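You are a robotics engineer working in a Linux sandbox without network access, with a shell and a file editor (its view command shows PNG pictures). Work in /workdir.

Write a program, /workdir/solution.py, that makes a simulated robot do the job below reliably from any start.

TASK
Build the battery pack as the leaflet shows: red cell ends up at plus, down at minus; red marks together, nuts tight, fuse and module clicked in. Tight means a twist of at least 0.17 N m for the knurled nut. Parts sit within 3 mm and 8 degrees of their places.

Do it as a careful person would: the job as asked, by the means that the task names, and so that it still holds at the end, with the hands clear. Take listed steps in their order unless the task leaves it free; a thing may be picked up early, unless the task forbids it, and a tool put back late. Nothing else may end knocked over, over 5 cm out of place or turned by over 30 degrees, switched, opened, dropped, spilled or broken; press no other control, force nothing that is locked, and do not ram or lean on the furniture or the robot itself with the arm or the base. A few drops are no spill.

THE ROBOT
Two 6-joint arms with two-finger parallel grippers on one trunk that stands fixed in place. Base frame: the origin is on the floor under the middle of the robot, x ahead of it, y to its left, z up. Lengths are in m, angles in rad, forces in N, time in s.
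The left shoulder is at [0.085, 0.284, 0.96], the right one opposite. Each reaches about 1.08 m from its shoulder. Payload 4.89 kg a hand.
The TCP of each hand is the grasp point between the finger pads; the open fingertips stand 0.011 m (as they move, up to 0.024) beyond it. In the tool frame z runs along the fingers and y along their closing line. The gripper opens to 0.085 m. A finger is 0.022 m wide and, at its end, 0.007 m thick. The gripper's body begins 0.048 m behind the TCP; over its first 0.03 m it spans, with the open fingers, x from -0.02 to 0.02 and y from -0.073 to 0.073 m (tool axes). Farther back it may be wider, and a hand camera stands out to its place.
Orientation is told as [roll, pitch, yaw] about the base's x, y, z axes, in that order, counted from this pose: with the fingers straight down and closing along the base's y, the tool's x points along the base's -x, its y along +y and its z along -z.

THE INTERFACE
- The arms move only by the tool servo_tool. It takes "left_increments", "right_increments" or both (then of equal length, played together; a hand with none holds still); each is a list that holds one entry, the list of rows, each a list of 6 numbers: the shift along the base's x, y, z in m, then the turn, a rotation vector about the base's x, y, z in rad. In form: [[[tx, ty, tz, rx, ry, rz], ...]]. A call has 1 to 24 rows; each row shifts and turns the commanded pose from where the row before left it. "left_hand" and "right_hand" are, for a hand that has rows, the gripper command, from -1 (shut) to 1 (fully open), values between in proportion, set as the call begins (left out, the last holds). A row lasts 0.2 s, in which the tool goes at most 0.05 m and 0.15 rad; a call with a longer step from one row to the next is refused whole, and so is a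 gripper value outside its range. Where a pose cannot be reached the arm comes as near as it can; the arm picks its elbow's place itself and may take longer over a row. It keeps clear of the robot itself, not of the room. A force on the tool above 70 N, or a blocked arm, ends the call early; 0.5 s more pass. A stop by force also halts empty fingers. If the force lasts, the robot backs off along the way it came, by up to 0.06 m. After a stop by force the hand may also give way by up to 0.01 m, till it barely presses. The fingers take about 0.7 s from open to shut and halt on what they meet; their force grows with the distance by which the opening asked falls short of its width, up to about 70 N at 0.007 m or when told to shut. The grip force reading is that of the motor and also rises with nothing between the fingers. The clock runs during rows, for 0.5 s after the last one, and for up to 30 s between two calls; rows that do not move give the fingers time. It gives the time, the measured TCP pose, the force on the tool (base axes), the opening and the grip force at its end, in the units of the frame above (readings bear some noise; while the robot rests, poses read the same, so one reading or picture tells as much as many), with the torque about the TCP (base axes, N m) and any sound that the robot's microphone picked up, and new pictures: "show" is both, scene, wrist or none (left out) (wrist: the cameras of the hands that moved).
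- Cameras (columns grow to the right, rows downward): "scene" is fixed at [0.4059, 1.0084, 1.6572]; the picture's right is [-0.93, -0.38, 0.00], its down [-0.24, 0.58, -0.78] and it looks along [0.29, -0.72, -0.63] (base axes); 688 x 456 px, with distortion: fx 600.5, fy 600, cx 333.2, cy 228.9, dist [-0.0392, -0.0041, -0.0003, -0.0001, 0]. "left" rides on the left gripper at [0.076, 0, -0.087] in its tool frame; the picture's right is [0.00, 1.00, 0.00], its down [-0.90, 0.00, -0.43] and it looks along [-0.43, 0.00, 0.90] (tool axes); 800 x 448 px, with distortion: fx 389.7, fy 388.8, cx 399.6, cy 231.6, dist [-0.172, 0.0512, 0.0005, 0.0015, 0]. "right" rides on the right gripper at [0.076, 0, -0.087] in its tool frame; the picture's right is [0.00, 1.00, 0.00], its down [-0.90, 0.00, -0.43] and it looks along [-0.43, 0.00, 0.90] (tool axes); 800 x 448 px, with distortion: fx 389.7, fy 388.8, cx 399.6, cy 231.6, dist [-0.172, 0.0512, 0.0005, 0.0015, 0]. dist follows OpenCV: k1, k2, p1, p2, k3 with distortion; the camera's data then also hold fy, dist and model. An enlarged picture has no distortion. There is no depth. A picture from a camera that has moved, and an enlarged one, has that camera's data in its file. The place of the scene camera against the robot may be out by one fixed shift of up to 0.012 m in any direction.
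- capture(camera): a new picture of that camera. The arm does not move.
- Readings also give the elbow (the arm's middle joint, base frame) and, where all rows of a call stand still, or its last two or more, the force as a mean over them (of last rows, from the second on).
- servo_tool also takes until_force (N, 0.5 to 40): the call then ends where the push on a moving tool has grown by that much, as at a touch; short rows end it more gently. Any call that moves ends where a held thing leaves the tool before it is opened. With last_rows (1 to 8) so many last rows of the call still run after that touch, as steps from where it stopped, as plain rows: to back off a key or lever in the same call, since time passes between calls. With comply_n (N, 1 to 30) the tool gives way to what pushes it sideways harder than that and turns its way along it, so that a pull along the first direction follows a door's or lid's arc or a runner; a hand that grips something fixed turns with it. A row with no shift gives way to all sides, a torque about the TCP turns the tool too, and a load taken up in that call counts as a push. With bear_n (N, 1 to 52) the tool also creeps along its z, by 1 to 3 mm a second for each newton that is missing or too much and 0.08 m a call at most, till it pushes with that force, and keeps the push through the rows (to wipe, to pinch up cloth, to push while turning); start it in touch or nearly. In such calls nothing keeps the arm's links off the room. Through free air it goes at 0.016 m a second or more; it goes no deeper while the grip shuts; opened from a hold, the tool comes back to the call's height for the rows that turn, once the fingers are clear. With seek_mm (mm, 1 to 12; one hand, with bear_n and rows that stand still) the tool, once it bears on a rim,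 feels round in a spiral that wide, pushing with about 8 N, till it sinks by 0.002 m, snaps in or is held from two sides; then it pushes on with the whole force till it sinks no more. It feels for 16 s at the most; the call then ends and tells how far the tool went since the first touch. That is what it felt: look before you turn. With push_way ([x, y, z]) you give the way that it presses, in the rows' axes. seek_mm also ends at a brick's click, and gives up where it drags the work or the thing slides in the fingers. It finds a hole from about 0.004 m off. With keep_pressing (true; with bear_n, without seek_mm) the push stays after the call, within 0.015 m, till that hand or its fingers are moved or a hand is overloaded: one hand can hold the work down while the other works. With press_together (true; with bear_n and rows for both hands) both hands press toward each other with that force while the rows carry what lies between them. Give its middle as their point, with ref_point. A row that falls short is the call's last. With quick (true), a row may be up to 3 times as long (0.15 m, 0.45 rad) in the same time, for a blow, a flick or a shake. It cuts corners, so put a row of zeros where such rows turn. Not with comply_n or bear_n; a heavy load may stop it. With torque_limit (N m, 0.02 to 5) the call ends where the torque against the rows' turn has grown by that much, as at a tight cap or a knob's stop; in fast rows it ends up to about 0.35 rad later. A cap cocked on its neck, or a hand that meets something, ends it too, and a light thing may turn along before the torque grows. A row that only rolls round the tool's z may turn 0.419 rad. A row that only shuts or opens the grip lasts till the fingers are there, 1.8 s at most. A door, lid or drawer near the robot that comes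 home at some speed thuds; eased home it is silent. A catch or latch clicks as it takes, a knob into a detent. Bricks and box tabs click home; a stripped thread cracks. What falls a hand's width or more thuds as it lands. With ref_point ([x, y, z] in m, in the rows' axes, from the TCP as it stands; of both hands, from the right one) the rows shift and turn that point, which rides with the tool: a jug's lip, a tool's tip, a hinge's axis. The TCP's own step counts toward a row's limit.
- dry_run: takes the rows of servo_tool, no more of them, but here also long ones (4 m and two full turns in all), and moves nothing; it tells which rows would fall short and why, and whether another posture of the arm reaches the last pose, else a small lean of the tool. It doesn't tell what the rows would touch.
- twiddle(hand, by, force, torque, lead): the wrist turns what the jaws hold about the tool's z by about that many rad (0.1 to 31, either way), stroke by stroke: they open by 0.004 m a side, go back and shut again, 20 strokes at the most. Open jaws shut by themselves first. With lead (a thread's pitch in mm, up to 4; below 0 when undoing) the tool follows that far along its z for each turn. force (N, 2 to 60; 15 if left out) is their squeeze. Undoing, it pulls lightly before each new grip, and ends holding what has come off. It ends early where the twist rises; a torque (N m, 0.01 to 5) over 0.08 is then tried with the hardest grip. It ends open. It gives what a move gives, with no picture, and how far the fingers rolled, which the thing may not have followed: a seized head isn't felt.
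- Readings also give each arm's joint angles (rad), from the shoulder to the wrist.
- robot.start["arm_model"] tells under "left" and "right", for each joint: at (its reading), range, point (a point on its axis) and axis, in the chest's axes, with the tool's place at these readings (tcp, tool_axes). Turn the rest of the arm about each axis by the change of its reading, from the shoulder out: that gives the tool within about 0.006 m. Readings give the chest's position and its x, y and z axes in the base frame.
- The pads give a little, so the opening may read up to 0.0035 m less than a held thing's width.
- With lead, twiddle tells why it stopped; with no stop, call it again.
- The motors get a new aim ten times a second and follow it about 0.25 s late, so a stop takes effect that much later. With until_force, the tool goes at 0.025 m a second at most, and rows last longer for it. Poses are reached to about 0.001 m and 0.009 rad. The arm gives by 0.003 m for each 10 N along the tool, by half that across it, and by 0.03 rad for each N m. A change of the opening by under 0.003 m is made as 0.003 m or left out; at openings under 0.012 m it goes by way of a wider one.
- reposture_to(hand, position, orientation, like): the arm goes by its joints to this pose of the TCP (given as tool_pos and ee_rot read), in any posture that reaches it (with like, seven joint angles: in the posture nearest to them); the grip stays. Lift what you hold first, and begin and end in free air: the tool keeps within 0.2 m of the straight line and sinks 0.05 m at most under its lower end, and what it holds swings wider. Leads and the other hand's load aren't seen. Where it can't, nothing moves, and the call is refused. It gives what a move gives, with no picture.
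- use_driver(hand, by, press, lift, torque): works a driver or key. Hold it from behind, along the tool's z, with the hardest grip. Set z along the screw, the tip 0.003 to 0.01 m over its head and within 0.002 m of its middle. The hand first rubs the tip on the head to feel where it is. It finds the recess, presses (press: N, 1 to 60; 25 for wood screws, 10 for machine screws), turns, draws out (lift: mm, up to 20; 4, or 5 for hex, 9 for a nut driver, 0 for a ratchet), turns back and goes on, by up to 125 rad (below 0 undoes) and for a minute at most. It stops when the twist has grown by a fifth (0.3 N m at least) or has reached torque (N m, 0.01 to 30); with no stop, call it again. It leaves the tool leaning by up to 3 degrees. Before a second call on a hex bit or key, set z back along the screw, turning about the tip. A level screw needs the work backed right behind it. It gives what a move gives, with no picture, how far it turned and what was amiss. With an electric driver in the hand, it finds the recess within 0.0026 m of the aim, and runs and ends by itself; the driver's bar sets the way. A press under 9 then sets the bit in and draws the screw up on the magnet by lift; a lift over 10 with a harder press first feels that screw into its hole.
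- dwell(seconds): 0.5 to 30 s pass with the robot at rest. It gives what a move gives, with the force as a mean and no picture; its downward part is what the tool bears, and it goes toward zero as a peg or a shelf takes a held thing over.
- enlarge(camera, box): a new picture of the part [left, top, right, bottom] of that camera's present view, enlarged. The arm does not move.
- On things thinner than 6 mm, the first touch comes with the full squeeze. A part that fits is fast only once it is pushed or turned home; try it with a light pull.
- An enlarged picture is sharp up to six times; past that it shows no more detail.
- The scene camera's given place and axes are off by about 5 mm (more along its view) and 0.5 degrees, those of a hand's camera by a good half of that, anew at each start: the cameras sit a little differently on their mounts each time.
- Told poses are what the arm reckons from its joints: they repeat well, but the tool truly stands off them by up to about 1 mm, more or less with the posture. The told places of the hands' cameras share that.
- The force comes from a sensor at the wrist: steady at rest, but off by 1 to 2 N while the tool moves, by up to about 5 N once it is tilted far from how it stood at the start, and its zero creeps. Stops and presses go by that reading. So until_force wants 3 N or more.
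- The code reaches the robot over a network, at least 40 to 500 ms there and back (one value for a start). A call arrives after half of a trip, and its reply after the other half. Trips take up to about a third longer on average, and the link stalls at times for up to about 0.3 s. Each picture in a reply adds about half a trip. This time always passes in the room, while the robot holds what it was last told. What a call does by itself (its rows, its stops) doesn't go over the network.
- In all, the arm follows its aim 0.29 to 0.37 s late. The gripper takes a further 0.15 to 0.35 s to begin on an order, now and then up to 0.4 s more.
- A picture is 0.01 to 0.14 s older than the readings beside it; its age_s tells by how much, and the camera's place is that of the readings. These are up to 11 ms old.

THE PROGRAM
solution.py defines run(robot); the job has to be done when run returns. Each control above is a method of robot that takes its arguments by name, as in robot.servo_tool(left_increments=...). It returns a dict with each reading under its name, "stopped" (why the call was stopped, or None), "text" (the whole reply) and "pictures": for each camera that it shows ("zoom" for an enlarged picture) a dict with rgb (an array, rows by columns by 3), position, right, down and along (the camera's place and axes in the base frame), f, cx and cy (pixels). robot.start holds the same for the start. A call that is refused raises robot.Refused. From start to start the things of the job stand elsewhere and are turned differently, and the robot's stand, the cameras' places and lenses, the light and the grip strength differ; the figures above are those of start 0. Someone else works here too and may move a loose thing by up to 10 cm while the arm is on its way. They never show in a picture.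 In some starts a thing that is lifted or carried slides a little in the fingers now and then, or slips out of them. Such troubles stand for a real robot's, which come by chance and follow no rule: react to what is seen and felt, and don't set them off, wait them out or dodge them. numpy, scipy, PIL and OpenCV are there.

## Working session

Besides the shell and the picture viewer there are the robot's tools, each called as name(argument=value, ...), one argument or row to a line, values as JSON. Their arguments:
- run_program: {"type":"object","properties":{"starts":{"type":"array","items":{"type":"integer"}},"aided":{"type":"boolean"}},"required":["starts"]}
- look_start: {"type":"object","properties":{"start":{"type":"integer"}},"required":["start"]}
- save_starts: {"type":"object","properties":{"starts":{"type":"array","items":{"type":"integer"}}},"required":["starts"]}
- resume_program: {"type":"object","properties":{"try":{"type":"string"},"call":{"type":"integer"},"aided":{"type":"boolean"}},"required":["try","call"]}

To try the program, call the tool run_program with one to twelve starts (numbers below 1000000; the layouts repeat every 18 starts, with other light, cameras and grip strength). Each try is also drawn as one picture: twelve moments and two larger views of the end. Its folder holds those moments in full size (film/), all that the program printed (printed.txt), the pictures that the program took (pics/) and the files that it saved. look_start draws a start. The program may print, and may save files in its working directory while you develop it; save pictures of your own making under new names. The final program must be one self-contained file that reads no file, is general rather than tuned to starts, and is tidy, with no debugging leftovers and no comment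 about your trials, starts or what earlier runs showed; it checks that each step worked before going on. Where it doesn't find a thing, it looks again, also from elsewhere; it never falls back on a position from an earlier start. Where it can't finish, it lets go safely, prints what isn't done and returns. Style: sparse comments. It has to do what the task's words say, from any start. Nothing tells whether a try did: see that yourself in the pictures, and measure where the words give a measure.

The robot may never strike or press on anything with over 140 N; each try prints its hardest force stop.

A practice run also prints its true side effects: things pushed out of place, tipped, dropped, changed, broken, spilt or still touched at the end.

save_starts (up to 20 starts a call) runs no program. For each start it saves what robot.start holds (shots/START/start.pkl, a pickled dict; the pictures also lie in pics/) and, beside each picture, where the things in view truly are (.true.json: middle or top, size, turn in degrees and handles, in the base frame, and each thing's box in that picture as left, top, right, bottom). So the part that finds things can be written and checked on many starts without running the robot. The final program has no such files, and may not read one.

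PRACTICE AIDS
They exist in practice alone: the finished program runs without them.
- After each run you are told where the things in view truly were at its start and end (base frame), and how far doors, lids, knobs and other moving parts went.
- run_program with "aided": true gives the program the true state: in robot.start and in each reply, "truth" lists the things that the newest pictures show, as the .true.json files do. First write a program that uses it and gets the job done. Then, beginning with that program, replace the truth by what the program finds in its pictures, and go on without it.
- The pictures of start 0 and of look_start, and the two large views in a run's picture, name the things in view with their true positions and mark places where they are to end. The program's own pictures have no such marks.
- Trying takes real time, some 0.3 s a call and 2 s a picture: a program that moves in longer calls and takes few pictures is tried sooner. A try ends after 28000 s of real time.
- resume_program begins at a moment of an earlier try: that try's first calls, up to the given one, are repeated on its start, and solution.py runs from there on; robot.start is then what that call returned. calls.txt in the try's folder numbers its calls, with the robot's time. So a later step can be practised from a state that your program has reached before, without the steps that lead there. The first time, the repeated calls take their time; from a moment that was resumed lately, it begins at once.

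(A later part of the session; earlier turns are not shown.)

```bash
cd /workdir && sed -n 1,330p src/60_job.py
```

```text
# ---------------------------------------------------------------- handling

Seat = namedtuple('Seat', 'label part pose rims short')
SQUEEZE, STROKES, ATTEMPTS = 8, 9, 10
SEATED, NUT_GRIP, OVER_PLATE = 2.2 * MM, 1.2 * MM, 16 * MM
NUT_TORQUE, SLIP_TORQUE, PLUG_FORCE = 0.25, 0.195, 50
LANDMARKS = {HOLDER: [HOLDER], SPACER: [HOLDER, CELL, SPACER], PLATE: [PLATE]}


def seats(plus_columns):
    """The leaflet's steps. rims: the heights over its seat at which a part must find its way in. short: how early it may be let go."""
    def seat(label, part, x, y, z, rims, short, over=np.eye(4)):
        return Seat(label, part, shift(x * MM, y * MM, z * MM) @ over, np.array(rims) * MM, short * MM)

    cells = [seat(f'cell at x {x}, y {y}', CELL, x, y, 11, [24], 4, np.eye(4) if y in plus_columns else FLIPPED)
             for y in COLUMNS[::-1] for x in ROWS]
    return (cells + [seat(f'sleeve at y {y}', SLEEVE, 0, y, 13, [60], 40) for y in STUDS] + [seat('spacer', SPACER, 0, 0, 26, [34, 20], 15)]
            + [seat(f'guard at x {x}', GUARD, x, 0, 11, [24], 16) for x in SLOTS] + [seat('contact plate', PLATE, 0, 0, 46, [14], 0)]
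            + [seat(f'nut at y {y}', NUT, 0, y, 57, [9], 9) for y in STUDS]
            + [seat('fuse', FUSE, 0, 21, 66, [12], 7), seat('module', MODULE, 0, -19, 66, [12], 7)])


class Job(Bench):
    clicked = visited = False

    def endings(self, planner, seat):
        """The grabs that suit the seat. A nut is tipped a little where no upright hand reaches its stud."""
        goal = self.pack @ seat.pose
        if seat.part is not NUT:
            def blind(grab):
                return (goal @ grab.twin @ grab.hold.pose @ grab.arm.mount)[2, 2] > -0.45

            return {key: grab._replace(cost=grab.cost + BLIND_COST * blind(grab)) for key, grab in planner.grabs(goal, None, (3, 2), seat.short).items()}
        outward = min((goal[:3, 3] - arm.base for arm in self.arms), key=np.linalg.norm)
        for tilt in (0, 3, 4.5, 6):
            tip = turn(unit(np.cross(outward, Z)), tilt)
            grabs = {key: grab._replace(twin=tip @ grab.twin) for key, grab in planner.grabs(goal @ tip, HOLDS[NUT][:2], (3, 2), seat.short).items()
                     if grab.arm.solve(raised(goal @ tip @ grab.twin @ grab.hold.pose, HOVER))[1] < 2}
            if grabs:
                break
        return grabs

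    def choose(self, seat, things):
        """Of these loose parts the one that is easiest to bring to the seat, and the first leg of its way."""
        options = []
        for thing in things:
            thing.pose = raised(squared_up(thing.part, thing.pose), max(level_at(self.pack, thing.pose[:3, 3]) - thing.bottom, 0))
        for relaying, spare in ((False, False), (True, False), (True, True)):
            for thing in things:
                planner = Planner(seat.part, self.arms, self.pack, self.terrain(thing))
                short = max(seat.short * (distance(thing.pose, self.pack @ seat.pose) < 0.015), 1.2 * MM)
                start = planner.grabs(thing.as_gripped, HOLDS[seat.part] + SPARE_HOLDS[seat.part] * spare, (7, 3.5, 2)[:2 + spare], short)
                end = self.endings(planner, seat) if start else {}
                leg = planner.relay(start, end, thing.pose[:3, 3]) if relaying and end else planner.link(start, end, None)
                if leg:
                    options.append((leg, thing, planner))
            if any(relaying or option[0].cost < BLIND_COST for option in options):
                return min(options, key=lambda option: option[0].cost)

    def lift_for(self, tool, cloud, least, without):
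        return max(self.terrain(without).rise(apply(tool, cloud), WIDE) + HEADROOM, least)

    def close_on(self, arm, thing, hold):
        arm.set_opening(hold.width - SQUEEZE)
        note('closed', arm.opening, arm.read('grasp_force'), arm.read('force'))
        if not hold.width - 4.5 < arm.opening < hold.width + 2:
            raise Trouble(f'the fingers missed the {thing.part.name}')
        arm.held, arm.hold, arm.grasp = thing, hold, inverse(arm.pose) @ thing.pose
        arm.grasp = shift(y=(inverse(hold.pose) - arm.grasp)[1, 3]) @ arm.grasp

    def reach_for(self, thing, grab):
        """Brings the open fingers round a part; down to the ground for a lying guard."""
        arm, hold = grab.arm, grab.hold
        thing.pose = thing.pose @ grab.twin
        lift = self.lift_for(thing.as_gripped @ hold.pose, hand_cloud(OPEN, round(hold.width)), HOVER, thing)
        self.go(arm, raised(thing.as_gripped @ hold.pose, lift))
        if not self.confirm(thing, arm.look()):
            raise Trouble(f'the {thing.part.name} is not where it was')
        tool = raised(thing.as_gripped @ hold.pose, grab.short)
        arm.line(raised(tool, lift - grab.short), 0.01, grab.opening)
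        if arm.feel(raised(tool, -9 * MM * thing.flat)):
            note('touched', between(tool, arm.pose) / MM, arm.read('force'))
            if between(tool, arm.pose)[2] > 4 * MM:
                raise Trouble(f'the fingers met something on the way to the {thing.part.name}')
            arm.line(raised(arm.pose, 1.5 * MM))
            note('eased', between(tool, arm.pose) / MM, arm.read('force'))

    def pick(self, thing, grab):
        arm, hold = grab.arm, copy.copy(grab.hold)
        self.reach_for(thing, grab)
        if thing.flat:
            hold.width = np.ptp(apply(thing.pose, GUARD.cloud) @ arm.pose[:3, 1]) / MM
        self.close_on(arm, thing, hold)
        arm.line(raised(arm.pose, self.lift_for(arm.pose, arm.cloud(), 0.02, thing)), 0.02)
        if thing.flat:
            self.regard(arm, arm.look(), cant=12)
            if abs(arm.grasp[1, 0]) > 0.25:
                raise Trouble('the guard hangs askew in the fingers')

    def regard(self, arm, view, others=(), cant=1.5):
        """Measures how the held part sits in the fingers, where it may have slid."""
        part, tool = arm.held.part, arm.pose
        if part is GUARD and abs(arm.grasp[1, 0]) > 0.9:
            pose, quality = edge_on(tool, arm.grasp, view)
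        else:
            pose, quality = in_fingers(part, tool, arm.grasp, view, others, cant)
        note('  regard', quality, between(arm.grasp, inverse(tool) @ pose) / MM)
        if quality < 0.25:
            raise Trouble(f'the {part.name} is not in the fingers as it was')
        arm.grasp = inverse(tool) @ pose

    def hand_over(self, giver, taker, meeting):
        a, b, thing = giver.arm, taker.arm, giver.arm.held
        terrain = self.terrain()
        if distance(a.pose, b.pose) > 0.2 and b.side * (b.pose - meeting.pose)[1, 3] < 0.22:
            self.park(b)
        a.travel(a.route(meeting.pose @ inverse(a.grasp), terrain, b))
        thing.pose = a.pose @ a.grasp @ meeting.twin
        b.travel(b.route(thing.pose @ taker.hold.pose @ shift(z=-0.06), terrain, a))
        others = [(finger_pieces(a.opening * MM), a.pose)]
        thing.pose, quality = fit(thing.part.pieces, thing.pose, [b.look()], (3, 3, 3, 3, 3, 3), 5 * MM, others=others)
        note('handover', round(quality, 2), between(a.pose @ a.grasp @ meeting.twin, thing.pose) / MM)
        if quality < 0.25:
            raise Trouble(f'the {thing.part.name} is not in the fingers as it was')
        tool = thing.pose @ taker.hold.pose
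        b.line(tool @ shift(z=-0.06), 0.01, taker.hold.width + 2 * PASSING_GAP)
        if b.feel(tool) and distance(b.pose, tool) > 3 * MM:
            raise Trouble('the hands met')
        self.close_on(b, thing, taker.hold)
        a.held = None
        a.set_opening(giver.hold.width + 2 * PASSING_GAP)
        a.line(a.pose @ shift(z=-0.08))

    def landmark(self, pack):
        """What the pack is located by: the holder, or the parts that cover it. Gives its pieces, its place and the other parts."""
        stack = [(HOLDER, np.eye(4)), *self.built]
        top, place = [entry for entry in stack if entry[0] in LANDMARKS][-1]
        pieces = [piece.moved(inverse(place) @ pose) for part, pose in stack if part in LANDMARKS[top] for piece in part.pieces]
        return pieces, place, [(part.pieces, pack @ pose) for part, pose in stack if part not in LANDMARKS[top]]

    def locate_pack(self, view, pack, others=()):
        """Where the pack is as this picture has it."""
        pieces, place, built = self.landmark(pack)
        others = [*others, *built]
        pose, quality = track(pieces, pack @ place, [view], (2, 2, 0.7, 0.1, 0.1, 0.3), others=others)
        note('pack', round(quality, 2), between(self.pack @ place, pose) / MM)
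        count = quality * len(outline(pieces, pose, view, others)[0])
        return pose @ inverse(place) if quality > 0.55 and count > 50 or quality > 0.4 and count > 200 else pack

    def check_board(self, view):
        """The board slides easily, and takes the pack and the loose parts along."""
        pieces, place, _ = self.landmark(self.pack)
        pose = slid_to(pieces, self.pack @ place, view)
        note('board', between(self.pack @ place, pose) / MM)
        if distance(self.pack @ place, pose) > 4 * MM:
            self.pack = levelled(pose @ inverse(place))
            raise Trouble('the board has slid')

    def regard_aside(self, arm, pack):
        """A hand's own camera cannot tell a slide along its line of sight, so the other hand measures how the part hangs over the pack."""
        view, part, held = self.side_view(arm), arm.held.part, arm.pose @ arm.grasp
        if view:
            view.pose = pack @ inverse(self.locate_pack(view, pack, [(part.pieces, held)])) @ view.pose
            pose, quality = between_pads(part.pieces[:1] if part is GUARD else part.pieces, held, arm.pose[:3, :3], view, self.fixed())
            note('  aside', quality, between(held, pose) / MM)
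            if quality > 0.4:
                arm.grasp = inverse(arm.pose) @ pose

    def take_aim(self, grab, seat, pack):
        """Measures the held part and the pack in one picture. Gives the pack's pose."""
        arm, view = grab.arm, grab.arm.look()
        self.regard(arm, view, self.fixed())
        if seat.part is NUT:
            square = inverse(grab.hold.pose)
            if angle(arm.grasp[:3, 2], square[:3, 2]) > 6:
                raise Trouble('the nut sits askew in the fingers')
            arm.grasp = shift(*(arm.grasp - square)[:3, 3]) @ square
        return self.locate_pack(view, pack, [(seat.part.pieces, arm.pose @ arm.grasp)])

    def align(self, grab, seat):
        """Brings the held part just over its seat; a guard comes down wide of the spacer. Gives the tool's pose with the part home."""
        def home():
            return pack @ seat.pose @ grab.twin @ inverse(arm.grasp)

        arm, pack, low = grab.arm, self.pack, seat.rims[0] + 4 * MM
        wide = shift(*pack[:3, 0] * np.sign(seat.pose[0, 3]) * 2.5 * MM * (seat.part is GUARD))
        lift = self.lift_for(home(), np.vstack([arm.cloud(), hand_cloud(OPEN, round(grab.hold.width))]), HOVER, arm.held)
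        self.go(arm, raised(home(), lift))
        pack = self.take_aim(grab, seat, pack)
        if seat.part is GUARD:
            self.regard_aside(arm, pack)
        arm.settle(raised(wide @ home(), lift))
        if arm.feel(raised(wide @ home(), low)):
            raise Trouble(f'the {seat.part.name} met something on its way down')
        pack = self.take_aim(grab, seat, pack)
        if seat.part in PLUGS:
            self.regard_aside(arm, pack)
        arm.settle(raised(home(), low))
        note('aligned', between(arm.pose, raised(home(), low)) / MM)
        return home()

    def sink(self, arm, home, seat, depth):
        """Lowers the held part till it is this far from home, feeling for the way in wherever it bears on a rim."""
        past_rims = seat.rims[-1] - 5 * MM
        for _ in range(3):
            arm.feel(raised(arm.aim, depth - between(home, arm.pose)[2] - 3.5 * MM * (not depth)), 10, step=0.004)
            note('sunk', depth / MM, between(home, arm.pose) / MM, arm.read('force'), arm.read('torque') * 10)
            height = before = between(home, arm.pose)[2]
            if height > depth + 2.5 * MM:
                height = between(home, arm.push(10, comply_n=2)[0])[2]
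            if height > max(before - 2 * MM, depth + 2.5 * MM, past_rims):
                height = between(home, arm.push(8, seek_mm=3)[0])[2]
                note('seek', between(home, arm.pose) / MM)
            if height < max(depth + 2.5 * MM, min(depth + 6 * MM, past_rims)):
                return
            if height > before - 2 * MM:
                break
        raise Trouble(f'the {arm.held.part.name} does not go in')

    def release(self, arm, opening):
        thing = arm.held
        thing.pose, arm.held = arm.pose @ arm.grasp, None
        arm.set_opening(opening)
        arm.line(raised(arm.pose, self.lift_for(arm.pose, hand_cloud(OPEN, round(opening)), 0.04, None)), 0.02)

    def sighting(self, seat, view):
        """The pose of the part on or over its seat, in the pack's frame; None if the picture does not show it there."""
        part, views = seat.part, [view]
        pack = self.locate_pack(view, self.pack, [(part.pieces, self.pack @ seat.pose)])
        others = [(HOLDER.pieces, pack)] + [(built.pieces, pack @ pose) for built, pose in self.built]
        offsets = np.arange(-1.2 * MM, seat.rims[0] + 3 * MM, 0.4 * MM)[:, None] * Z
        pose = scan(part.pieces, pack @ seat.pose, views, offsets, others)[1]
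        guesses = [pose, pose @ FLIPPED] if part is CELL else [pose]
        fits = [fit(part.pieces, guess, views, (0.5, 0.5, 3, 2, 2, 1), 1.5 * MM, others=others) for guess in guesses]
        worth, pose = max(((likeness(part, *entry, views, others), entry[0]) for entry in fits), key=lambda entry: entry[0])
        note('seated', round(worth, 2), between(pack @ seat.pose, pose) / MM)
        return inverse(pack) @ pose if worth > (0.35 if part.probes else 0.25) else None

    def inspect(self, seat):
        """Like sighting, from other sides."""
        looming = Thing(seat.part, raised(self.pack @ seat.pose, seat.rims[0]))
        self.loose.append(looming)
        try:
            for view in self.close_ups(apply(self.pack, seat.pose[:3, 3]) + 0.02 * Z, 0.09, 4, looming):
                self.check_board(view)
                if (pose := self.sighting(seat, view)) is not None:
                    return pose
        finally:
            self.loose.remove(looming)

    def press(self, seat, force):
        """Presses a part down with the shut fingertips. Gives how far above its seat it stays."""
        top = apply(self.pack, np.r_[seat.pose[:2, 3], apply(seat.pose, seat.part.cloud)[:, 2].max()])
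        stands = []
        for arm, yaw, lean in itertools.product(self.arms, range(0, 360, 90), (0, 8, -8, 16, -16)):
            tool = pointing(top, yaw, lean) @ shift(-8 * MM * np.sign(lean), 0, -fingertip(0))
            stands.append((arm.solve(raised(tool, HOVER))[1] + abs(lean) / 8 + 5 * distance(arm.pose, tool)
                           + np.linalg.norm(between(arm.pose, tool)[3:]) / 10, arm, tool))
        _, arm, tool = min(stands, key=lambda stand: stand[0])
        self.go(arm, raised(tool, HOVER))
        arm.set_opening(0)
        arm.feel(raised(tool, -3 * MM), 5)
        note('press touch', between(tool, arm.pose) / MM, arm.read('force'))
        loaded, _ = arm.push(force, 2 + force // 5, comply_n=2)
        note('pressed', between(tool, loaded) / MM)
        arm.line(raised(tool, HOVER), 0.02)
        return between(tool, loaded)[2]

    def start_thread(self, arm):
        """Presses the held nut onto its stud and gives it a first turn about its own axis."""
        arm.feel(raised(arm.aim, -6 * MM), 4, step=0.003)
        arm.line(raised(arm.pose, -1.5 * MM))
        arm.held = None
        arm.roll(1, None, 8, shift(*arm.grasp[:2, 3]), torque_limit=0.1)
        note('first stroke', arm.grasp[:3, 3] / MM, arm.read('force'), arm.read('torque') * 1000, arm.opening)

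    def draw_tight(self, arm, width, idle):
        """Turns the gripped nut on in small steps. True once the wrist feels the full twist; a weak grip slips, so less will do if felt thrice."""
        twists = [0, 0]
        for _ in range(30):
            twists.append(arm.read('torque')[2] - idle)
            note('  twist', twists[-1] * 1000, arm.roll_left(arm.pose, 1), arm.opening, arm.read('grasp_force'), arm.read('force'))
            if twists[-1] > NUT_TORQUE or arm.roll_left(arm.aim, 1) < 3:
                break
            arm.play([arm.aim, arm.aim @ turn(Z, 6 if twists[-1] < NUT_TORQUE / 2 else 3)], width - SQUEEZE)
        return arm.opening > width - 2 and (twists[-1] > NUT_TORQUE or sorted(twists)[-3] > SLIP_TORQUE)

    def regrip(self, arm, grip, opening):
        """Brings the open fingers round the nut for a new stroke. They roll back above the parts that stand beside it."""
        height = between(grip, arm.aim)[2]
        arm.set_opening(opening)
        arm.line(raised(arm.aim, max(OVER_PLATE - height, 0)))
        arm.roll(-1)
        arm.settle(raised(grip, max(OVER_PLATE, height)))
        if arm.feel(grip):
            raise Trouble('the fingers met something on the way to the nut')
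        note('again', between(grip, arm.pose)[:3] / MM, arm.read('force'), arm.read('torque') * 1000)

    def screw_down(self, arm, grip, hold, fresh):
        """Turns the nut till it is tight. One that never bites and comes off at a light pull lies on its wrong face."""
        width = hold.width
        for stroke in range(STROKES):
            self.regrip(arm, grip, width + 5)
            idle = arm.read('torque')[2]
            squeeze, step = (3, 23) if fresh and stroke < 5 else (4, 8)
            met = arm.roll(1, width - squeeze, step, torque_limit=0.1)
            note('stroke', between(grip, arm.pose)[:3] / MM, arm.read('force'), arm.read('torque') * 1000, idle * 1000, arm.opening, arm.read('grasp_force'), arm.roll_left(arm.pose, 1), met)
            if arm.opening < width - 2:
                self.visited = fresh
                raise Trouble('the nut is not on its stud')
            if met and self.draw_tight(arm, width, idle):
                arm.set_opening(width + 5)
                note('released', (arm.read('torque')[2] - idle) * 1000)
                return arm.line(raised(arm.pose, HOVER), 0.02)
        hold = mirrored(hold)
        nut = Thing(NUT, raised(arm.pose @ inverse(hold.pose), -NUT_GRIP))
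        self.close_on(arm, nut, hold)
        if arm.feel(raised(arm.pose, 0.025), 5, step=0.002):
            arm.held = None
            raise Trouble('the nut does not come tight')
        self.loose.append(nut)
        raise Trouble('the nut does not bite and is to be turned over')

    def wound_back(self, grab, seat):
        """The same grab on a nut, with the wrist rolled back for a full stroke."""
        wound = turn(Z, -grab.arm.roll_left(self.pack @ seat.pose @ grab.twin @ grab.hold.pose, -1))
        return grab._replace(twin=grab.twin @ grab.hold.pose @ wound @ inverse(grab.hold.pose))
```

```bash
cd /workdir && sed -n 330,540p src/60_job.py; cat src/45_plan.py
```

```text
    def retighten(self, seat):
        grabs = self.endings(Planner(NUT, self.arms, self.pack, Terrain(self.pack, self.fixed())), seat)
        if not grabs:
            raise Trouble('the nut is out of reach')
        grab = self.wound_back(min(grabs.values(), key=lambda grab: grab.cost), seat)
        arm, place = grab.arm, raised(seat.pose, NUT_GRIP) @ grab.twin @ grab.hold.pose
        self.go(arm, raised(self.pack @ place, HOVER - NUT_GRIP))
        grip = self.locate_pack(arm.look(), self.pack) @ place
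        self.screw_down(arm, grip, grab.hold, False)

    def install(self, grab, seat):
        arm, thing, width = grab.arm, grab.arm.held, grab.hold.width
        if seat.part is NUT:
            grab = self.wound_back(grab, seat)
        self.visited = True
        home = self.align(grab, seat)
        if seat.part is NUT:
            self.sink(arm, home, seat, 5.3 * MM)
            grip = raised(home @ arm.grasp @ grab.hold.pose, NUT_GRIP)
            self.start_thread(arm)
            self.screw_down(arm, grip, grab.hold, True)
        elif seat.part in PLUGS:
            self.sink(arm, home, seat, 7.5 * MM)
            loaded, heard = arm.push(PLUG_FORCE, 12, comply_n=3)
            note('plugged', between(home, loaded) / MM, heard)
            if between(home, loaded)[2] > 5 * MM and not heard:
                raise Trouble(f'the {seat.part.name} does not go in')
            self.clicked = bool(heard)
            self.release(arm, width + 4)
        else:
            self.sink(arm, home, seat, grab.short)
            self.release(arm, grab.opening)
        self.loose.remove(thing)
        return arm

    def set_down(self, grab, goal):
        arm, thing = grab.arm, grab.arm.held
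        tool = goal @ grab.twin @ inverse(arm.grasp)
        lift = self.lift_for(tool, np.vstack([arm.cloud(), hand_cloud(OPEN, round(grab.hold.width))]), HOVER, thing)
        self.go(arm, raised(tool, lift))
        self.regard(arm, arm.look())
        tool = goal @ grab.twin @ inverse(arm.grasp)
        arm.line(raised(tool, lift))
        arm.feel(raised(tool, -3 * MM))
        note('set down', between(tool, arm.pose) / MM)
        if between(tool, arm.pose)[2] > 7.5 * MM:
            raise Trouble(f'the {thing.part.name} met something on its way down')
        self.release(arm, grab.opening)
        if not self.confirm(thing, arm.look()):
            raise Trouble(f'the {thing.part.name} did not stay where it was put')

    def push_clear(self, things):
        """Pushes one of these parts to where the fingers have room for it."""
        shoves = [(shove, thing) for thing in things if (shove := Planner(thing.part, self.arms, self.pack, self.terrain(thing)).shove(thing))]
        if not shoves:
            raise Trouble(f'the {things[0].part.name} lies where no hand can take it')
        (_, arm, bearing, start, end), thing = min(shoves, key=lambda entry: entry[0].cost)
        note('shove', show(thing.pose), arm.name, show(start), show(end))
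        self.go(arm, raised(start, self.lift_for(start, hand_cloud(OPEN, 0), HOVER, None)))
        arm.set_opening(0)
        touched = arm.feel(raised(start, -5 * MM))
        height = (between(start, arm.pose)[2] + 1.5 * MM) * touched
        if height > 3.5 * MM:
            arm.mishaps[bearing] += 1
            raise Trouble(f'the fingers met something on the way to the {thing.part.name}')
        arm.line(raised(start, height))
        arm.mishaps[bearing] += arm.feel(raised(end, height), 6)
        note('shoved', between(end, arm.pose) / MM, arm.read('force'))
        arm.line(shift(*3 * MM * unit(between(end, start)[:3])) @ arm.pose)
        arm.line(raised(arm.pose, self.lift_for(arm.pose, hand_cloud(OPEN, 0), HOVER, None)), 0.02)

    def bring(self, seat, things):
        """Takes one of these parts to the seat, setting it down on the way if need be. Gives the arm that did so."""
        for _ in range(8):
            if not things:
                raise Trouble(f'no {seat.part.name} was found')
            choice = self.choose(seat, things)
            if choice is None:
                self.push_clear(things)
                self.survey(lost=seat.part)
                things = self.lying(seat.part)
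                continue
            leg, thing, planner = choice
            note('plan', seat.label, show(thing.pose), round(leg.cost, 2), [(g.arm.name, g.hold.lean, g.opening, round(g.short / MM, 1)) for g in leg.grabs],
                 leg.goal is not None and show(leg.goal))
            try:
                self.pick(thing, leg.grabs[0])
                for giver, taker in zip(leg.grabs, leg.grabs[1:]):
                    if giver.arm is not taker.arm:
                        self.hand_over(giver, taker, planner.meeting(giver, taker))
                if leg.goal is None:
                    return self.install(leg.grabs[-1], seat)
                self.set_down(leg.grabs[-1], leg.goal)
            except Trouble:
                for arm in self.arms:
                    arm.mishaps.update({grab.hold for grab in leg.grabs if grab.arm is arm})
                raise
            things = [thing]
        raise Trouble(f'the {seat.part.name} cannot be turned the right way')

    def back_off(self, arm):
        if distance(arm.pose, self.other(arm).pose) < 0.07 and arm.held is None:
            arm.line(arm.pose @ shift(z=-0.08))
        elif (lift := self.lift_for(arm.pose, arm.cloud(), 0, None)) > 0:
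            arm.line(raised(arm.pose, max(lift, 0.02)), 0.01)

    def put_aside(self, arm):
        """Sets what the hand holds on an open stretch of the mat."""
        terrain, other = Terrain(self.pack, self.things()), self.other(arm)
        self.park(other)
        for _, tool in sorted(Planner(arm.held.part, [arm], self.pack, terrain).unloadings(arm), key=lambda way: way[0])[:20]:
            over = raised(tool, self.lift_for(tool, arm.cloud(), 0.03, None))
            poses = arm.route(over, terrain, other) if np.isfinite(arm.solve(over)[1]) else None
            if poses is not None:
                arm.travel(poses)
                arm.feel(raised(tool, -0.015))
                return self.release(arm, arm.hold.width + 14)
        raise Trouble(f'there is no room for the {arm.held.part.name}')

    def let_go(self):
        """Empties both hands safely, wherever they were stopped."""
        for arm in self.arms:
            if arm.held and (arm.opening < max(arm.hold.width - 4.5, 1) or arm.held is self.other(arm).held):
                arm.held = None
        for arm in sorted(self.arms, key=lambda arm: arm.held is not None):
            if arm.held is None and arm.opening < OPEN - 3:
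                arm.set_opening(arm.opening + 6)
            self.back_off(arm)
            if arm.held:
                self.put_aside(arm)

    def is_home(self, seat, pose):
        """Whether the part seen at this pose sits as it should, after a press if it stands high or cannot be judged by eye."""
        if pose[2, 2] * seat.pose[2, 2] < 0:
            return False
        height = pose[2, 3] - seat.pose[2, 3]
        unsure = seat.part is GUARD or seat.part in PLUGS and not self.clicked
        if seat.part not in PLAIN and (unsure or height > SEATED):
            height = self.press(seat, PLUG_FORCE if seat.part in PLUGS else 12)
        return height < SEATED

    def attempt(self, seat, again):
        strays = []
        if again:
            self.let_go()
            self.surveyed = self.clicked = False
            pose = self.inspect(seat) if self.visited else None
            if pose is not None and seat.part is NUT:
                self.retighten(seat)
                pose = self.inspect(seat)
            if pose is not None and self.is_home(seat, pose):
                return
            strays = [] if pose is None else [Thing(seat.part, self.pack @ pose)]
        if not self.surveyed:
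            self.survey(strays, seat.part if again else None)
        arm = self.bring(seat, strays or self.lying(seat.part))
        pose = self.sighting(seat, arm.look())
        if pose is None:
            pose = self.inspect(seat)
        if pose is None or not self.is_home(seat, pose):
            raise Trouble(f'the {seat.part.name} does not sit in its place')

    def achieve(self, seat):
        self.visited = False
        for arm in self.arms:
            arm.mishaps.clear()
        persist(f'putting in the {seat.label}', ATTEMPTS, lambda again: self.attempt(seat, again))
        self.built.append((seat.part, seat.pose))

    def prepare(self):
        for arm in self.arms:
            if arm.opening < OPEN - 3:
                arm.set_opening(OPEN)
        self.find_holder()
        for arm in self.arms:
            self.calibrate(arm)

    def withdraw(self):
        self.let_go()
        for arm in self.arms:
            self.park(arm)


def persist(label, attempts, step):
    for count in range(attempts):
        try:
            return step(count > 0)
        except Trouble as trouble:
            print(f'While {label}: {trouble}.')
    raise Trouble(f'Gave up {label}.')


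def run(robot):
    job = Job(robot)
    try:
        try:
            persist('finding the holder', 3, lambda again: job.prepare())
            for seat in seats(job.plus_columns):
                job.achieve(seat)
        finally:
            persist('clearing the hands', 3, lambda again: job.withdraw())
    except Trouble as trouble:
        print(trouble)
    undone = [seat.label for seat in seats(job.plus_columns)[len(job.built):]]
    print('Not done: ' + '; '.join(undone) + '.' if undone else 'The battery pack is built.')


# ---------------------------------------------------------------- planning

Grab = namedtuple('Grab', 'cost arm hold twin opening short')
Meeting = namedtuple('Meeting', 'pose twin')
Leg = namedtuple('Leg', 'cost grabs goal')
Shove = namedtuple('Shove', 'cost arm bearing start end')
HOVER, HEADROOM = 0.055, 0.014
MISHAP_COST, HANDOVER_COST, RELAY_COST, BLIND_COST = 1.5, 4.0, 8.0, 14.0
PASSING_GAP = 8


def squared_up(part, pose):
    """For a round part, the like pose whose y axis is level."""
    if not part.round:
        return pose
    axis = pose[:3, 2]
    if abs(axis[2]) > 0.999:
        return frame(pose[:3, 3], X, Z * np.sign(axis[2]))
    return frame(pose[:3, 3], np.cross(np.cross(Z, axis), axis), axis)


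class Planner:
    """Chooses hands and holds that take one kind of part from one pose to another."""

    def __init__(self, part, arms, pack, terrain):
        self.part, self.arms, self.pack, self.terrain = part, arms, pack, terrain
        self.meetings = {}

    def clearance(self, tool, hold, gaps, short):
        """(cost, opening, height lost) of the best way to fit the fingers in here."""
        ways = []
        for rank, gap in enumerate(gaps):
            opening = min(round(hold.width + 2 * gap), OPEN)
            points = apply(tool, hand_cloud(opening, round(hold.width)))
            for margin, cost in ((ROOMY, 0), (TIGHT, 1.2)):
                lost = self.terrain.rise(points, margin) + 0.6 * MM
                if lost <= short:
                    ways.append((cost + 0.6 * rank + max(lost, 0) * 60, opening, max(lost, 0)))
            if ways and min(ways)[0] < 0.6:
                break
        return min(ways, default=None)

    def grabs(self, pose, holds=None, gaps=(7, 3.5), short=0.0):
        """The best way to apply each hold with each hand to the part at this pose."""
        found = {}
        twins = np.array(self.part.twins)
        lift = max(HOVER, self.terrain.rise(apply(pose, self.part.cloud), WIDE) + HEADROOM)
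        for hold in holds or HOLDS[self.part]:
            tools = pose @ twins @ hold.pose
            downward = (tools[:, 2, 2] < -0.42) & (np.abs(tools[:, 2, 1]) < 0.3)
            if not downward.any():
                continue
            fits = functools.cache(lambda k: self.clearance(tools[k], hold, gaps, short))
            for arm in self.arms:
                joints, strain = arm.solve(tools)
                costs = np.where(downward, np.maximum(strain, arm.solve(raised(tools, lift))[1]), np.inf)
                costs += (1 + tools[:, 2, 2]) + 4 * np.abs(tools[:, 2, 1]) + hold.cost / 2 + MISHAP_COST * max(arm.mishaps[hold] - 1, 0)
                best = np.inf
                for k in np.argsort(costs):
                    if costs[k] >= best:
                        break
                    if fits(k) and costs[k] + fits(k)[0] < best and self.terrain.rise(skin(arm.chain(joints[k])[1]), WIDE) < -0.01:
                        clear = self.terrain.rise(apply(tools[k], hand_cloud(OPEN, round(hold.width))), WIDE) + HEADROOM
                        if clear < lift or np.isfinite(arm.solve(raised(tools[k], clear))[1]):
                            best = costs[k] + fits(k)[0]
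                            found[arm, hold] = Grab(best, arm, hold, twins[k], *fits(k)[1:])
        return found

    def meeting(self, giver, taker):
        """Where the part is best passed between two grabs, the hands coming from above and from their own sides."""
        key = giver.arm, giver.hold, taker.hold
        if key not in self.meetings:
            self.meetings[key] = None
            best = 0
            for twin in self.part.twins[::6 if self.part.round else 1]:
                tools = giver.hold.pose, twin @ taker.hold.pose
                room = hands_apart(tools, [round(grab.hold.width + 2 * PASSING_GAP) for grab in (giver, taker)])
                ways = tools[0][:3, 2], tools[1][:3, 2]
                if room <= best or not 80 < angle(*ways) < 140:
                    continue
                lie = frame(np.zeros(3), Y, -Z) @ inverse(frame(np.zeros(3), giver.arm.side * (ways[1] - ways[0]), ways[0] + ways[1]))
                for height, (x, y) in itertools.product((0.115, 0.15), ((-0.04, 0.1), (-0.09, 0.04), (-0.14, -0.05))):
                    pose = shift(*self.pack[:3, 3] + (x, y, height)) @ lie
                    if all(self.roomy(grab.arm, pose @ tool) for grab, tool in zip((giver, taker), tools)):
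                        best, self.meetings[key] = room, Meeting(pose, twin)
                        break
        return self.meetings[key]

    def roomy(self, arm, tool):
        joints, strain = arm.solve(np.array([tool, tool @ shift(z=-0.08)]))
        points = np.vstack([apply(tool, hand_cloud(40, 40)), skin(arm.chain(joints[0])[1])])
        return strain.max() < 0.8 and self.terrain.rise(points, WIDE) < -HEADROOM

    def link(self, start, end, goal):
        """The cheapest leg from the grabs at the start to those at the goal, by way of the other hand if need be."""
        legs = [Leg(start[key].cost + end[key].cost, (start[key], end[key]), goal) for key in start if key in end]
        passing = [Grab(0, arm, hold, np.eye(4), 0, 0) for arm in self.arms for hold in HOLDS[self.part] if hold.passing]
        for first, last in itertools.product(start.values(), end.values()) if passing else ():
            cost = first.cost + last.cost + HANDOVER_COST
            if first.arm is last.arm:
                legs += [Leg(cost + HANDOVER_COST / 2, (first, middle, last), goal) for middle in passing if middle.arm is not first.arm]
            elif first.hold.passing or last.hold.passing:
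                legs.append(Leg(cost, (first, last), goal))
        for leg in sorted(legs, key=lambda leg: leg.cost):
            if all(a.arm is b.arm or self.meeting(a, b) for a, b in zip(leg.grabs, leg.grabs[1:])):
                return leg

    def free_spots(self, near, least, count):
        """The most open spots of the mat that have at least this much room."""
        spots = apply(self.pack, np.array(grid_of(range(-150, 180, 10), range(-350, 351, 10), [MAT])) * MM)
        flat = np.abs(self.terrain.maps[TIGHT] - spots[0, 2]) < 2 * MM
        room = cv2.distanceTransform(flat.astype(np.uint8), cv2.DIST_L2, 5)[tuple(((spots[:, :2] - self.terrain.corner) / MM).astype(int).T)] * MM
        worth = np.where(room > least, np.minimum(room, min(self.part.radius, 0.06) + 0.03), -np.inf)
        worth -= 0.03 * np.linalg.norm(spots - near, axis=1) + np.interp(spots[:, 0], (0.75, 0.9, 1.0), (0, 0.015, 0.08))
        for _ in range(count):
            if np.isfinite(worth.max()):
                spot = spots[worth.argmax()]
                worth[np.linalg.norm(spots - spot, axis=1) < 0.07] = -np.inf
                yield spot

    def free_poses(self, near):
        """Ways to set the part down on open stretches of the mat."""
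        for spot, lie in itertools.product(self.free_spots(near, min(self.part.radius, 0.06) + 0.004, 5), self.part.settings):
            for yaw in [0] if self.part.round and abs(lie[2, 2]) > 0.9 else range(0, 360, 30):
                pose = shift(*spot) @ turn(Z, yaw) @ lie
                if self.terrain.rise(apply(pose, self.part.cloud), ROOMY) < 2 * MM:
                    yield pose

    def unloadings(self, arm):
        """(cost, tool pose) of the ways to set down what this hand holds: as the part should lie, or else just as it hangs."""
        held, cloud = arm.pose @ arm.grasp, arm.cloud()
        for pose in self.free_poses(held[:3, 3]):
            yield from ((grab.cost, pose @ grab.twin @ inverse(arm.grasp)) for grab in self.grabs(pose, [arm.hold]).values())
        for (rank, spot), yaw in itertools.product(enumerate(self.free_spots(held[:3, 3], 0.015, 14)), range(0, 360, 45)):
            tool = shift(*spot) @ turn(Z, yaw) @ shift(*-held[:3, 3]) @ arm.pose
            tool = raised(tool, self.terrain.rise(apply(tool, cloud), ROOMY))
            fall = apply(tool @ arm.grasp, self.part.cloud)[:, 2].min() - spot[2]
            strain = arm.solve(np.array([tool, raised(tool, HOVER)]))[1].max()
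            if np.isfinite(strain):
                yield RELAY_COST + rank / 4 + 200 * fall + strain, tool

    def relay(self, start, end, near):
        """The first leg of the cheapest way that sets the part down once or twice."""
        holds = dict.fromkeys(HOLDS[self.part] + [grab.hold for grab in sorted(start.values(), key=lambda grab: grab.cost)[:6]])
        stops = [(pose, grabs) for pose in self.free_poses(near) if (grabs := self.grabs(pose, holds, (7,)))]
        into = [(leg, grabs) for pose, grabs in stops if (leg := self.link(start, grabs, pose))]
        onward = [(leg.cost, grabs) for _, grabs in stops if (leg := self.link(grabs, end, None))]
        ways = [(first.cost + cost, first) for first, grabs in into for cost, others in onward if grabs is others]
        if not ways:
            ways = [(first.cost + grabs[key].cost + others[key].cost + cost + RELAY_COST, first)
                    for first, grabs in into for cost, others in onward for key in grabs if key in others]
        cost, first = min(ways, key=lambda way: way[0], default=(0, None))
        return first and first._replace(cost=cost + RELAY_COST)

    def pushers(self, cloud, bearing, length):
        """The ways to push these points that far along the ground with the shut fingertips."""
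        way, middle = turn(Z, bearing)[:3, 0], cloud.mean(0)
        ground = self.terrain.height(middle, TIGHT)
        for yaw, lean in [*itertools.product(range(0, 360, 90), (0, 20, -20)), (0, 40)]:
            tool = pointing(middle, bearing + yaw, lean) @ shift(z=-fingertip(0))
            points = apply(tool, hand_cloud(0, 0))
            step = Z * (ground + 2.5 * MM - points[:, 2].min())
            low = points[points[:, 2] + step[2] < cloud[:, 2].max() + 2 * MM]
            step += way * ((cloud @ way).min() - (low @ way).max() - 3 * MM)
            if all(self.terrain.rise(points + step + way * along, TIGHT) < -MM for along in np.linspace(0, length, 5)):
                start, end = shift(*step) @ tool, shift(*step + way * length) @ tool
                for arm in self.arms:
                    strain = arm.solve(np.array([start, end, raised(start, HOVER), raised(end, HOVER)]))[1].max()
                    if np.isfinite(strain):
                        yield Shove(strain + abs(lean) / 20 + (yaw % 180 > 0) / 2 + RELAY_COST * arm.mishaps[bearing], arm, bearing, start, end)

    def shove(self, thing):
        """The best way to push a part that no hold fits out of its tight spot."""
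        cloud, pose = apply(thing.pose, self.part.cloud), thing.as_gripped
        core = cloud - (cloud - cloud.mean(0)) * (0.2, 0.2, 0)
        shoves = []
        for bearing, length in itertools.product(range(0, 360, 15), (0.02, 0.04, 0.07)):
            way = turn(Z, bearing)[:3, 0] * length
            if all(abs(self.terrain.rise(core + way * share, TIGHT)) < 4 * MM for share in np.linspace(0.1, 1, 10)):
                for shove in sorted(self.pushers(cloud, bearing, length), key=lambda shove: shove.cost)[:1]:
                    ends = [self.grabs(nudge(pose, np.r_[way, 0, 0, yaw]), None, (7,), 1.2 * MM) for yaw in (-0.5, 0, 0.5)]
                    shoves.append(shove._replace(cost=shove.cost - 20 * length - 2 * sum(len(grabs) ** 0.5 for grabs in ends)))
        return min(shoves, key=lambda shove: shove.cost, default=None)


def hands_apart(tools, openings):
    """The room between the bodies of two hands; none if their fingers meet."""
    clouds = [hand_cloud(opening, opening - 2 * PASSING_GAP)[::2] for opening in openings]
    room = np.inf
    for mine, theirs in ((0, 1), (1, 0)):
        gaps = cKDTree(apply(tools[theirs], clouds[theirs])).query(apply(tools[mine], clouds[mine]), distance_upper_bound=0.06)[0]
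        room = min(room, gaps[clouds[mine][:, 2] < -0.048].min(), 0.06) * (gaps.min() > 0.003)
    return room
```

```bash
cd /workdir && sed -n 745,756p runs/048_start161/calls.txt | cut -c1-700; ls runs/048_start161 runs/048_start161/film; cat lab.py | head -120
```

```text
745 1825.6 s servo_tool
746 1825.9 s capture
747 1828.5 s servo_tool
748 1831.7 s servo_tool
749 1833.2 s servo_tool
750 1835.0 s servo_tool
751 1836.9 s servo_tool
752 1840.6 s servo_tool
753 1840.9 s enlarge
754 1846.3 s servo_tool
755 1846.6 s enlarge
756 1853.6 s servo_tool
runs/048_start161:
calls.txt
ck141.pkl
ck178.pkl
ck197.pkl
ck217.pkl
ck251.pkl
ck287.pkl
ck30.pkl
ck307.pkl
ck325.pkl
ck345.pkl
ck367.pkl
ck385.pkl
ck414.pkl
ck443.pkl
ck463.pkl
ck595.pkl
film
film.png
fits
notes.txt
pics
printed.txt
solution.py

runs/048_start161/film:
00_0s.png
01_67s.png
02_160s.png
03_293s.png
04_461s.png
05_707s.png
06_974s.png
07_1277s.png
08_1575s.png
09_1950s.png
10_2399s.png
11_2870s.png
import pickle, glob, json, sys, time
from harness import *
from PIL import Image
from scipy.optimize import least_squares
np.set_printoptions(precision=4,suppress=True,linewidth=200)
def draw(view, items, scale=1):
    im=cv2.resize(view.rgb,None,fx=scale,fy=scale,interpolation=cv2.INTER_CUBIC)
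    for pieces,pose in items:
        pts,n,i=outline(pieces,pose,view)
        if len(pts):
            for u,v in (view.project(apply(pose,pts))+.5)*scale-.5:
                cv2.circle(im,(int(u*16),int(v*16)),16,(0,255,255),-1,cv2.LINE_AA,4)
    return im
def sheet(ims,cols,path='/workdir/pics/a.png',width=None,rot=True):
    h,w=ims[0].shape[:2]
    if width: h=int(h*width/w); w=width
    ims=[cv2.resize(i[::-1,::-1] if rot else i,(w,h),interpolation=cv2.INTER_AREA) for i in ims]
    while len(ims)%cols: ims.append(ims[0]*0)
    Image.fromarray(np.vstack([np.hstack(ims[i:i+cols]) for i in range(0,len(ims),cols)])).save(path)
def bundle(build, dims, pose, hv, corr, free_cam=True, free_pose=(0,1,2,3,4,5), reaches=(5,4,3,2,1.5,1,.7,.5,.5)):
    """dims dict refined along with pose and camera corrections"""
    names=list(dims); hands=sorted({h for h,v in hv}) if free_cam else []
    for reach in reaches:
        pieces=build(**dims)
        for h,v in hv: v.pose=v.told@corr[h]
        found=[match(pieces,pose,v,reach*MM) for h,v in hv]
        # derivative of contour points wrt dims through nearest vertices
        dP=[]
        for n in names:
            p2=build(**{**dims,n:dims[n]+1e-2}); row=[]
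            for f in found:
                D=np.zeros_like(f[0])
                for i in np.unique(f[4]):
                    m=f[4]==i; V=pieces[i].points; dV=(p2[i].points-V)/1e-2
                    A=np.c_[V,np.ones(len(V))]; coef=np.linalg.lstsq(A,dV,rcond=1e-9)[0]
                    D[m]=np.c_[f[0][m],np.ones(m.sum())]@coef
                row.append(D)
            dP.append(row)
        fp=list(free_pose)
        def unpack(x):
            s=np.zeros(6); s[fp]=x[:len(fp)]*1e-3
            c={h:corr[h]@nudge(np.eye(4),x[len(fp)+6*i:len(fp)+6*i+6]*1e-3) for i,h in enumerate(hands)}
            return nudge(pose,s),{**corr,**c},x[len(fp)+6*len(hands):]
        def res(x):
            P,c,dd=unpack(x); o=[]
            for k,((h,v),f) in enumerate(zip(hv,found)):
                pts=f[0]+sum(d*dP[j][k] for j,d in enumerate(dd)) if len(dd) else f[0]
                o.append(misses(P,v,(pts,f[1],f[2]),v.told@c[h])*f[3]/MM)
            return np.concatenate(o+[x*0.02])
        r=least_squares(res,np.zeros(len(fp)+6*len(hands)+len(names)),loss='cauchy',f_scale=max(reach*.2,.12),max_nfev=15)
        pose,corr,dd=unpack(r.x); dims={n:dims[n]+d for n,d in zip(names,dd)}
    for h,v in hv: v.pose=v.told@corr[h]
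    print('median miss mm',np.median(np.abs(r.fun)).round(3),'pos',pose[:3,3],'rot',np.degrees(Rotation.from_matrix(pose[:3,:3]).as_rotvec()).round(2),{n:round(float(d),2) for n,d in dims.items()})
    return dims,pose,corr
def shape(build,dims,items,reaches=(1.5,1,.7,.5,.4,.4),prior=.3):
    """items: [(views,pose)] each with a free pose; dims shared"""
    names=list(dims); poses=[p for v,p in items]
    for reach in reaches:
        pieces=build(**dims); found=[[match(pieces,p,v,reach*MM) for v in vs] for (vs,_),p in zip(items,poses)]
        def deriv(n,f):
            p2=build(**{**dims,n:dims[n]+1e-2}); D=np.zeros_like(f[0])
            for i in np.unique(f[4]):
                m=f[4]==i; V=pieces[i].points; dV=(p2[i].points-V)/1e-2
                D[m]=np.c_[f[0][m],np.ones(m.sum())]@np.linalg.lstsq(np.c_[V,np.ones(len(V))],dV,rcond=1e-9)[0]
            return D
        dP=[[np.array([deriv(n,f) for n in names]) for f in fs] for fs in found]
        def res(x):
            o=[]
            for k,((vs,_),p) in enumerate(zip(items,poses)):
                P=nudge(p,x[len(names)+6*k:][:6]*1e-3*[1,1,1,20,20,20])
                for v,f,D in zip(vs,found[k],dP[k]): o.append(misses(P,v,(f[0]+np.tensordot(x[:len(names)],D,1),f[1],f[2]))*f[3]/MM)
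            return np.concatenate(o+[x*prior*.3])
        r=least_squares(res,np.zeros(len(names)+6*len(items)),loss='cauchy',f_scale=max(reach*.2,.08),max_nfev=12)
        dims={n:dims[n]+d for n,d in zip(names,r.x)}; poses=[nudge(p,r.x[len(names)+6*k:][:6]*1e-3*[1,1,1,20,20,20]) for k,p in enumerate(poses)]
    print('median',np.median(np.abs(r.fun)).round(3),{n:round(float(d),2) for n,d in dims.items()},[(between(a[1],p)/MM) for a,p in zip(items,poses)])
    return dims,poses
def load_view(path,arm,opening):
    """a picture of a run, as the arm would have made it: (view, tool pose)"""
    pic=json.load(open(path+'.json')); pic=pic.get('camera',pic) if isinstance(pic.get('camera'),dict) else pic
    pic['rgb']=np.array(Image.open(path+'.png').convert('RGB')); pic['position']=np.array(pic['position'])+arm.bias
    for k in('right','along','down'): pic[k]=np.array(pic[k])
    v=View(pic,arm.correction); tool=v.told@inverse(arm.mount); v.blockers=[(finger_pieces(opening*MM),tool)]
    return v,tool
def last_ck(run,built=None):
    for c in sorted(glob.glob(f'runs/{run}/ck*.pkl'),key=lambda f:int(f.split('ck')[-1][:-4]))[::-1]:
        job=restore(None,c)
        if built is None or len(job.built)==built: return job
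def topview(job,centre,half=.15,extra=(),scale=2):
    t=Terrain(job.pack,job.things()+list(extra)); h=t.maps[TIGHT]; i,j=((np.array(centre[:2])-t.corner)/MM).astype(int); n=int(half/MM)
    im=np.clip((h[max(i-n,0):i+n,j-n:j+n]-.735)/.13,0,1)**.5
    return cv2.resize(cv2.applyColorMap((im*255).astype(np.uint8),cv2.COLORMAP_TURBO)[...,::-1],None,fx=scale,fy=scale,interpolation=cv2.INTER_NEAREST)
def pic_of(run,n):
    calls=[int(l.split()[0]) for l in open(f'runs/{run}/calls.txt') if 'capture' in l or 'enlarge' in l]
    fs=[f for f in sorted(glob.glob(f'runs/{run}/pics/*.png'),key=lambda f:int(os.path.basename(f).split('_')[0])) if not os.path.basename(f).startswith('000')]
    return fs[calls.index(n)-len(calls)]
```

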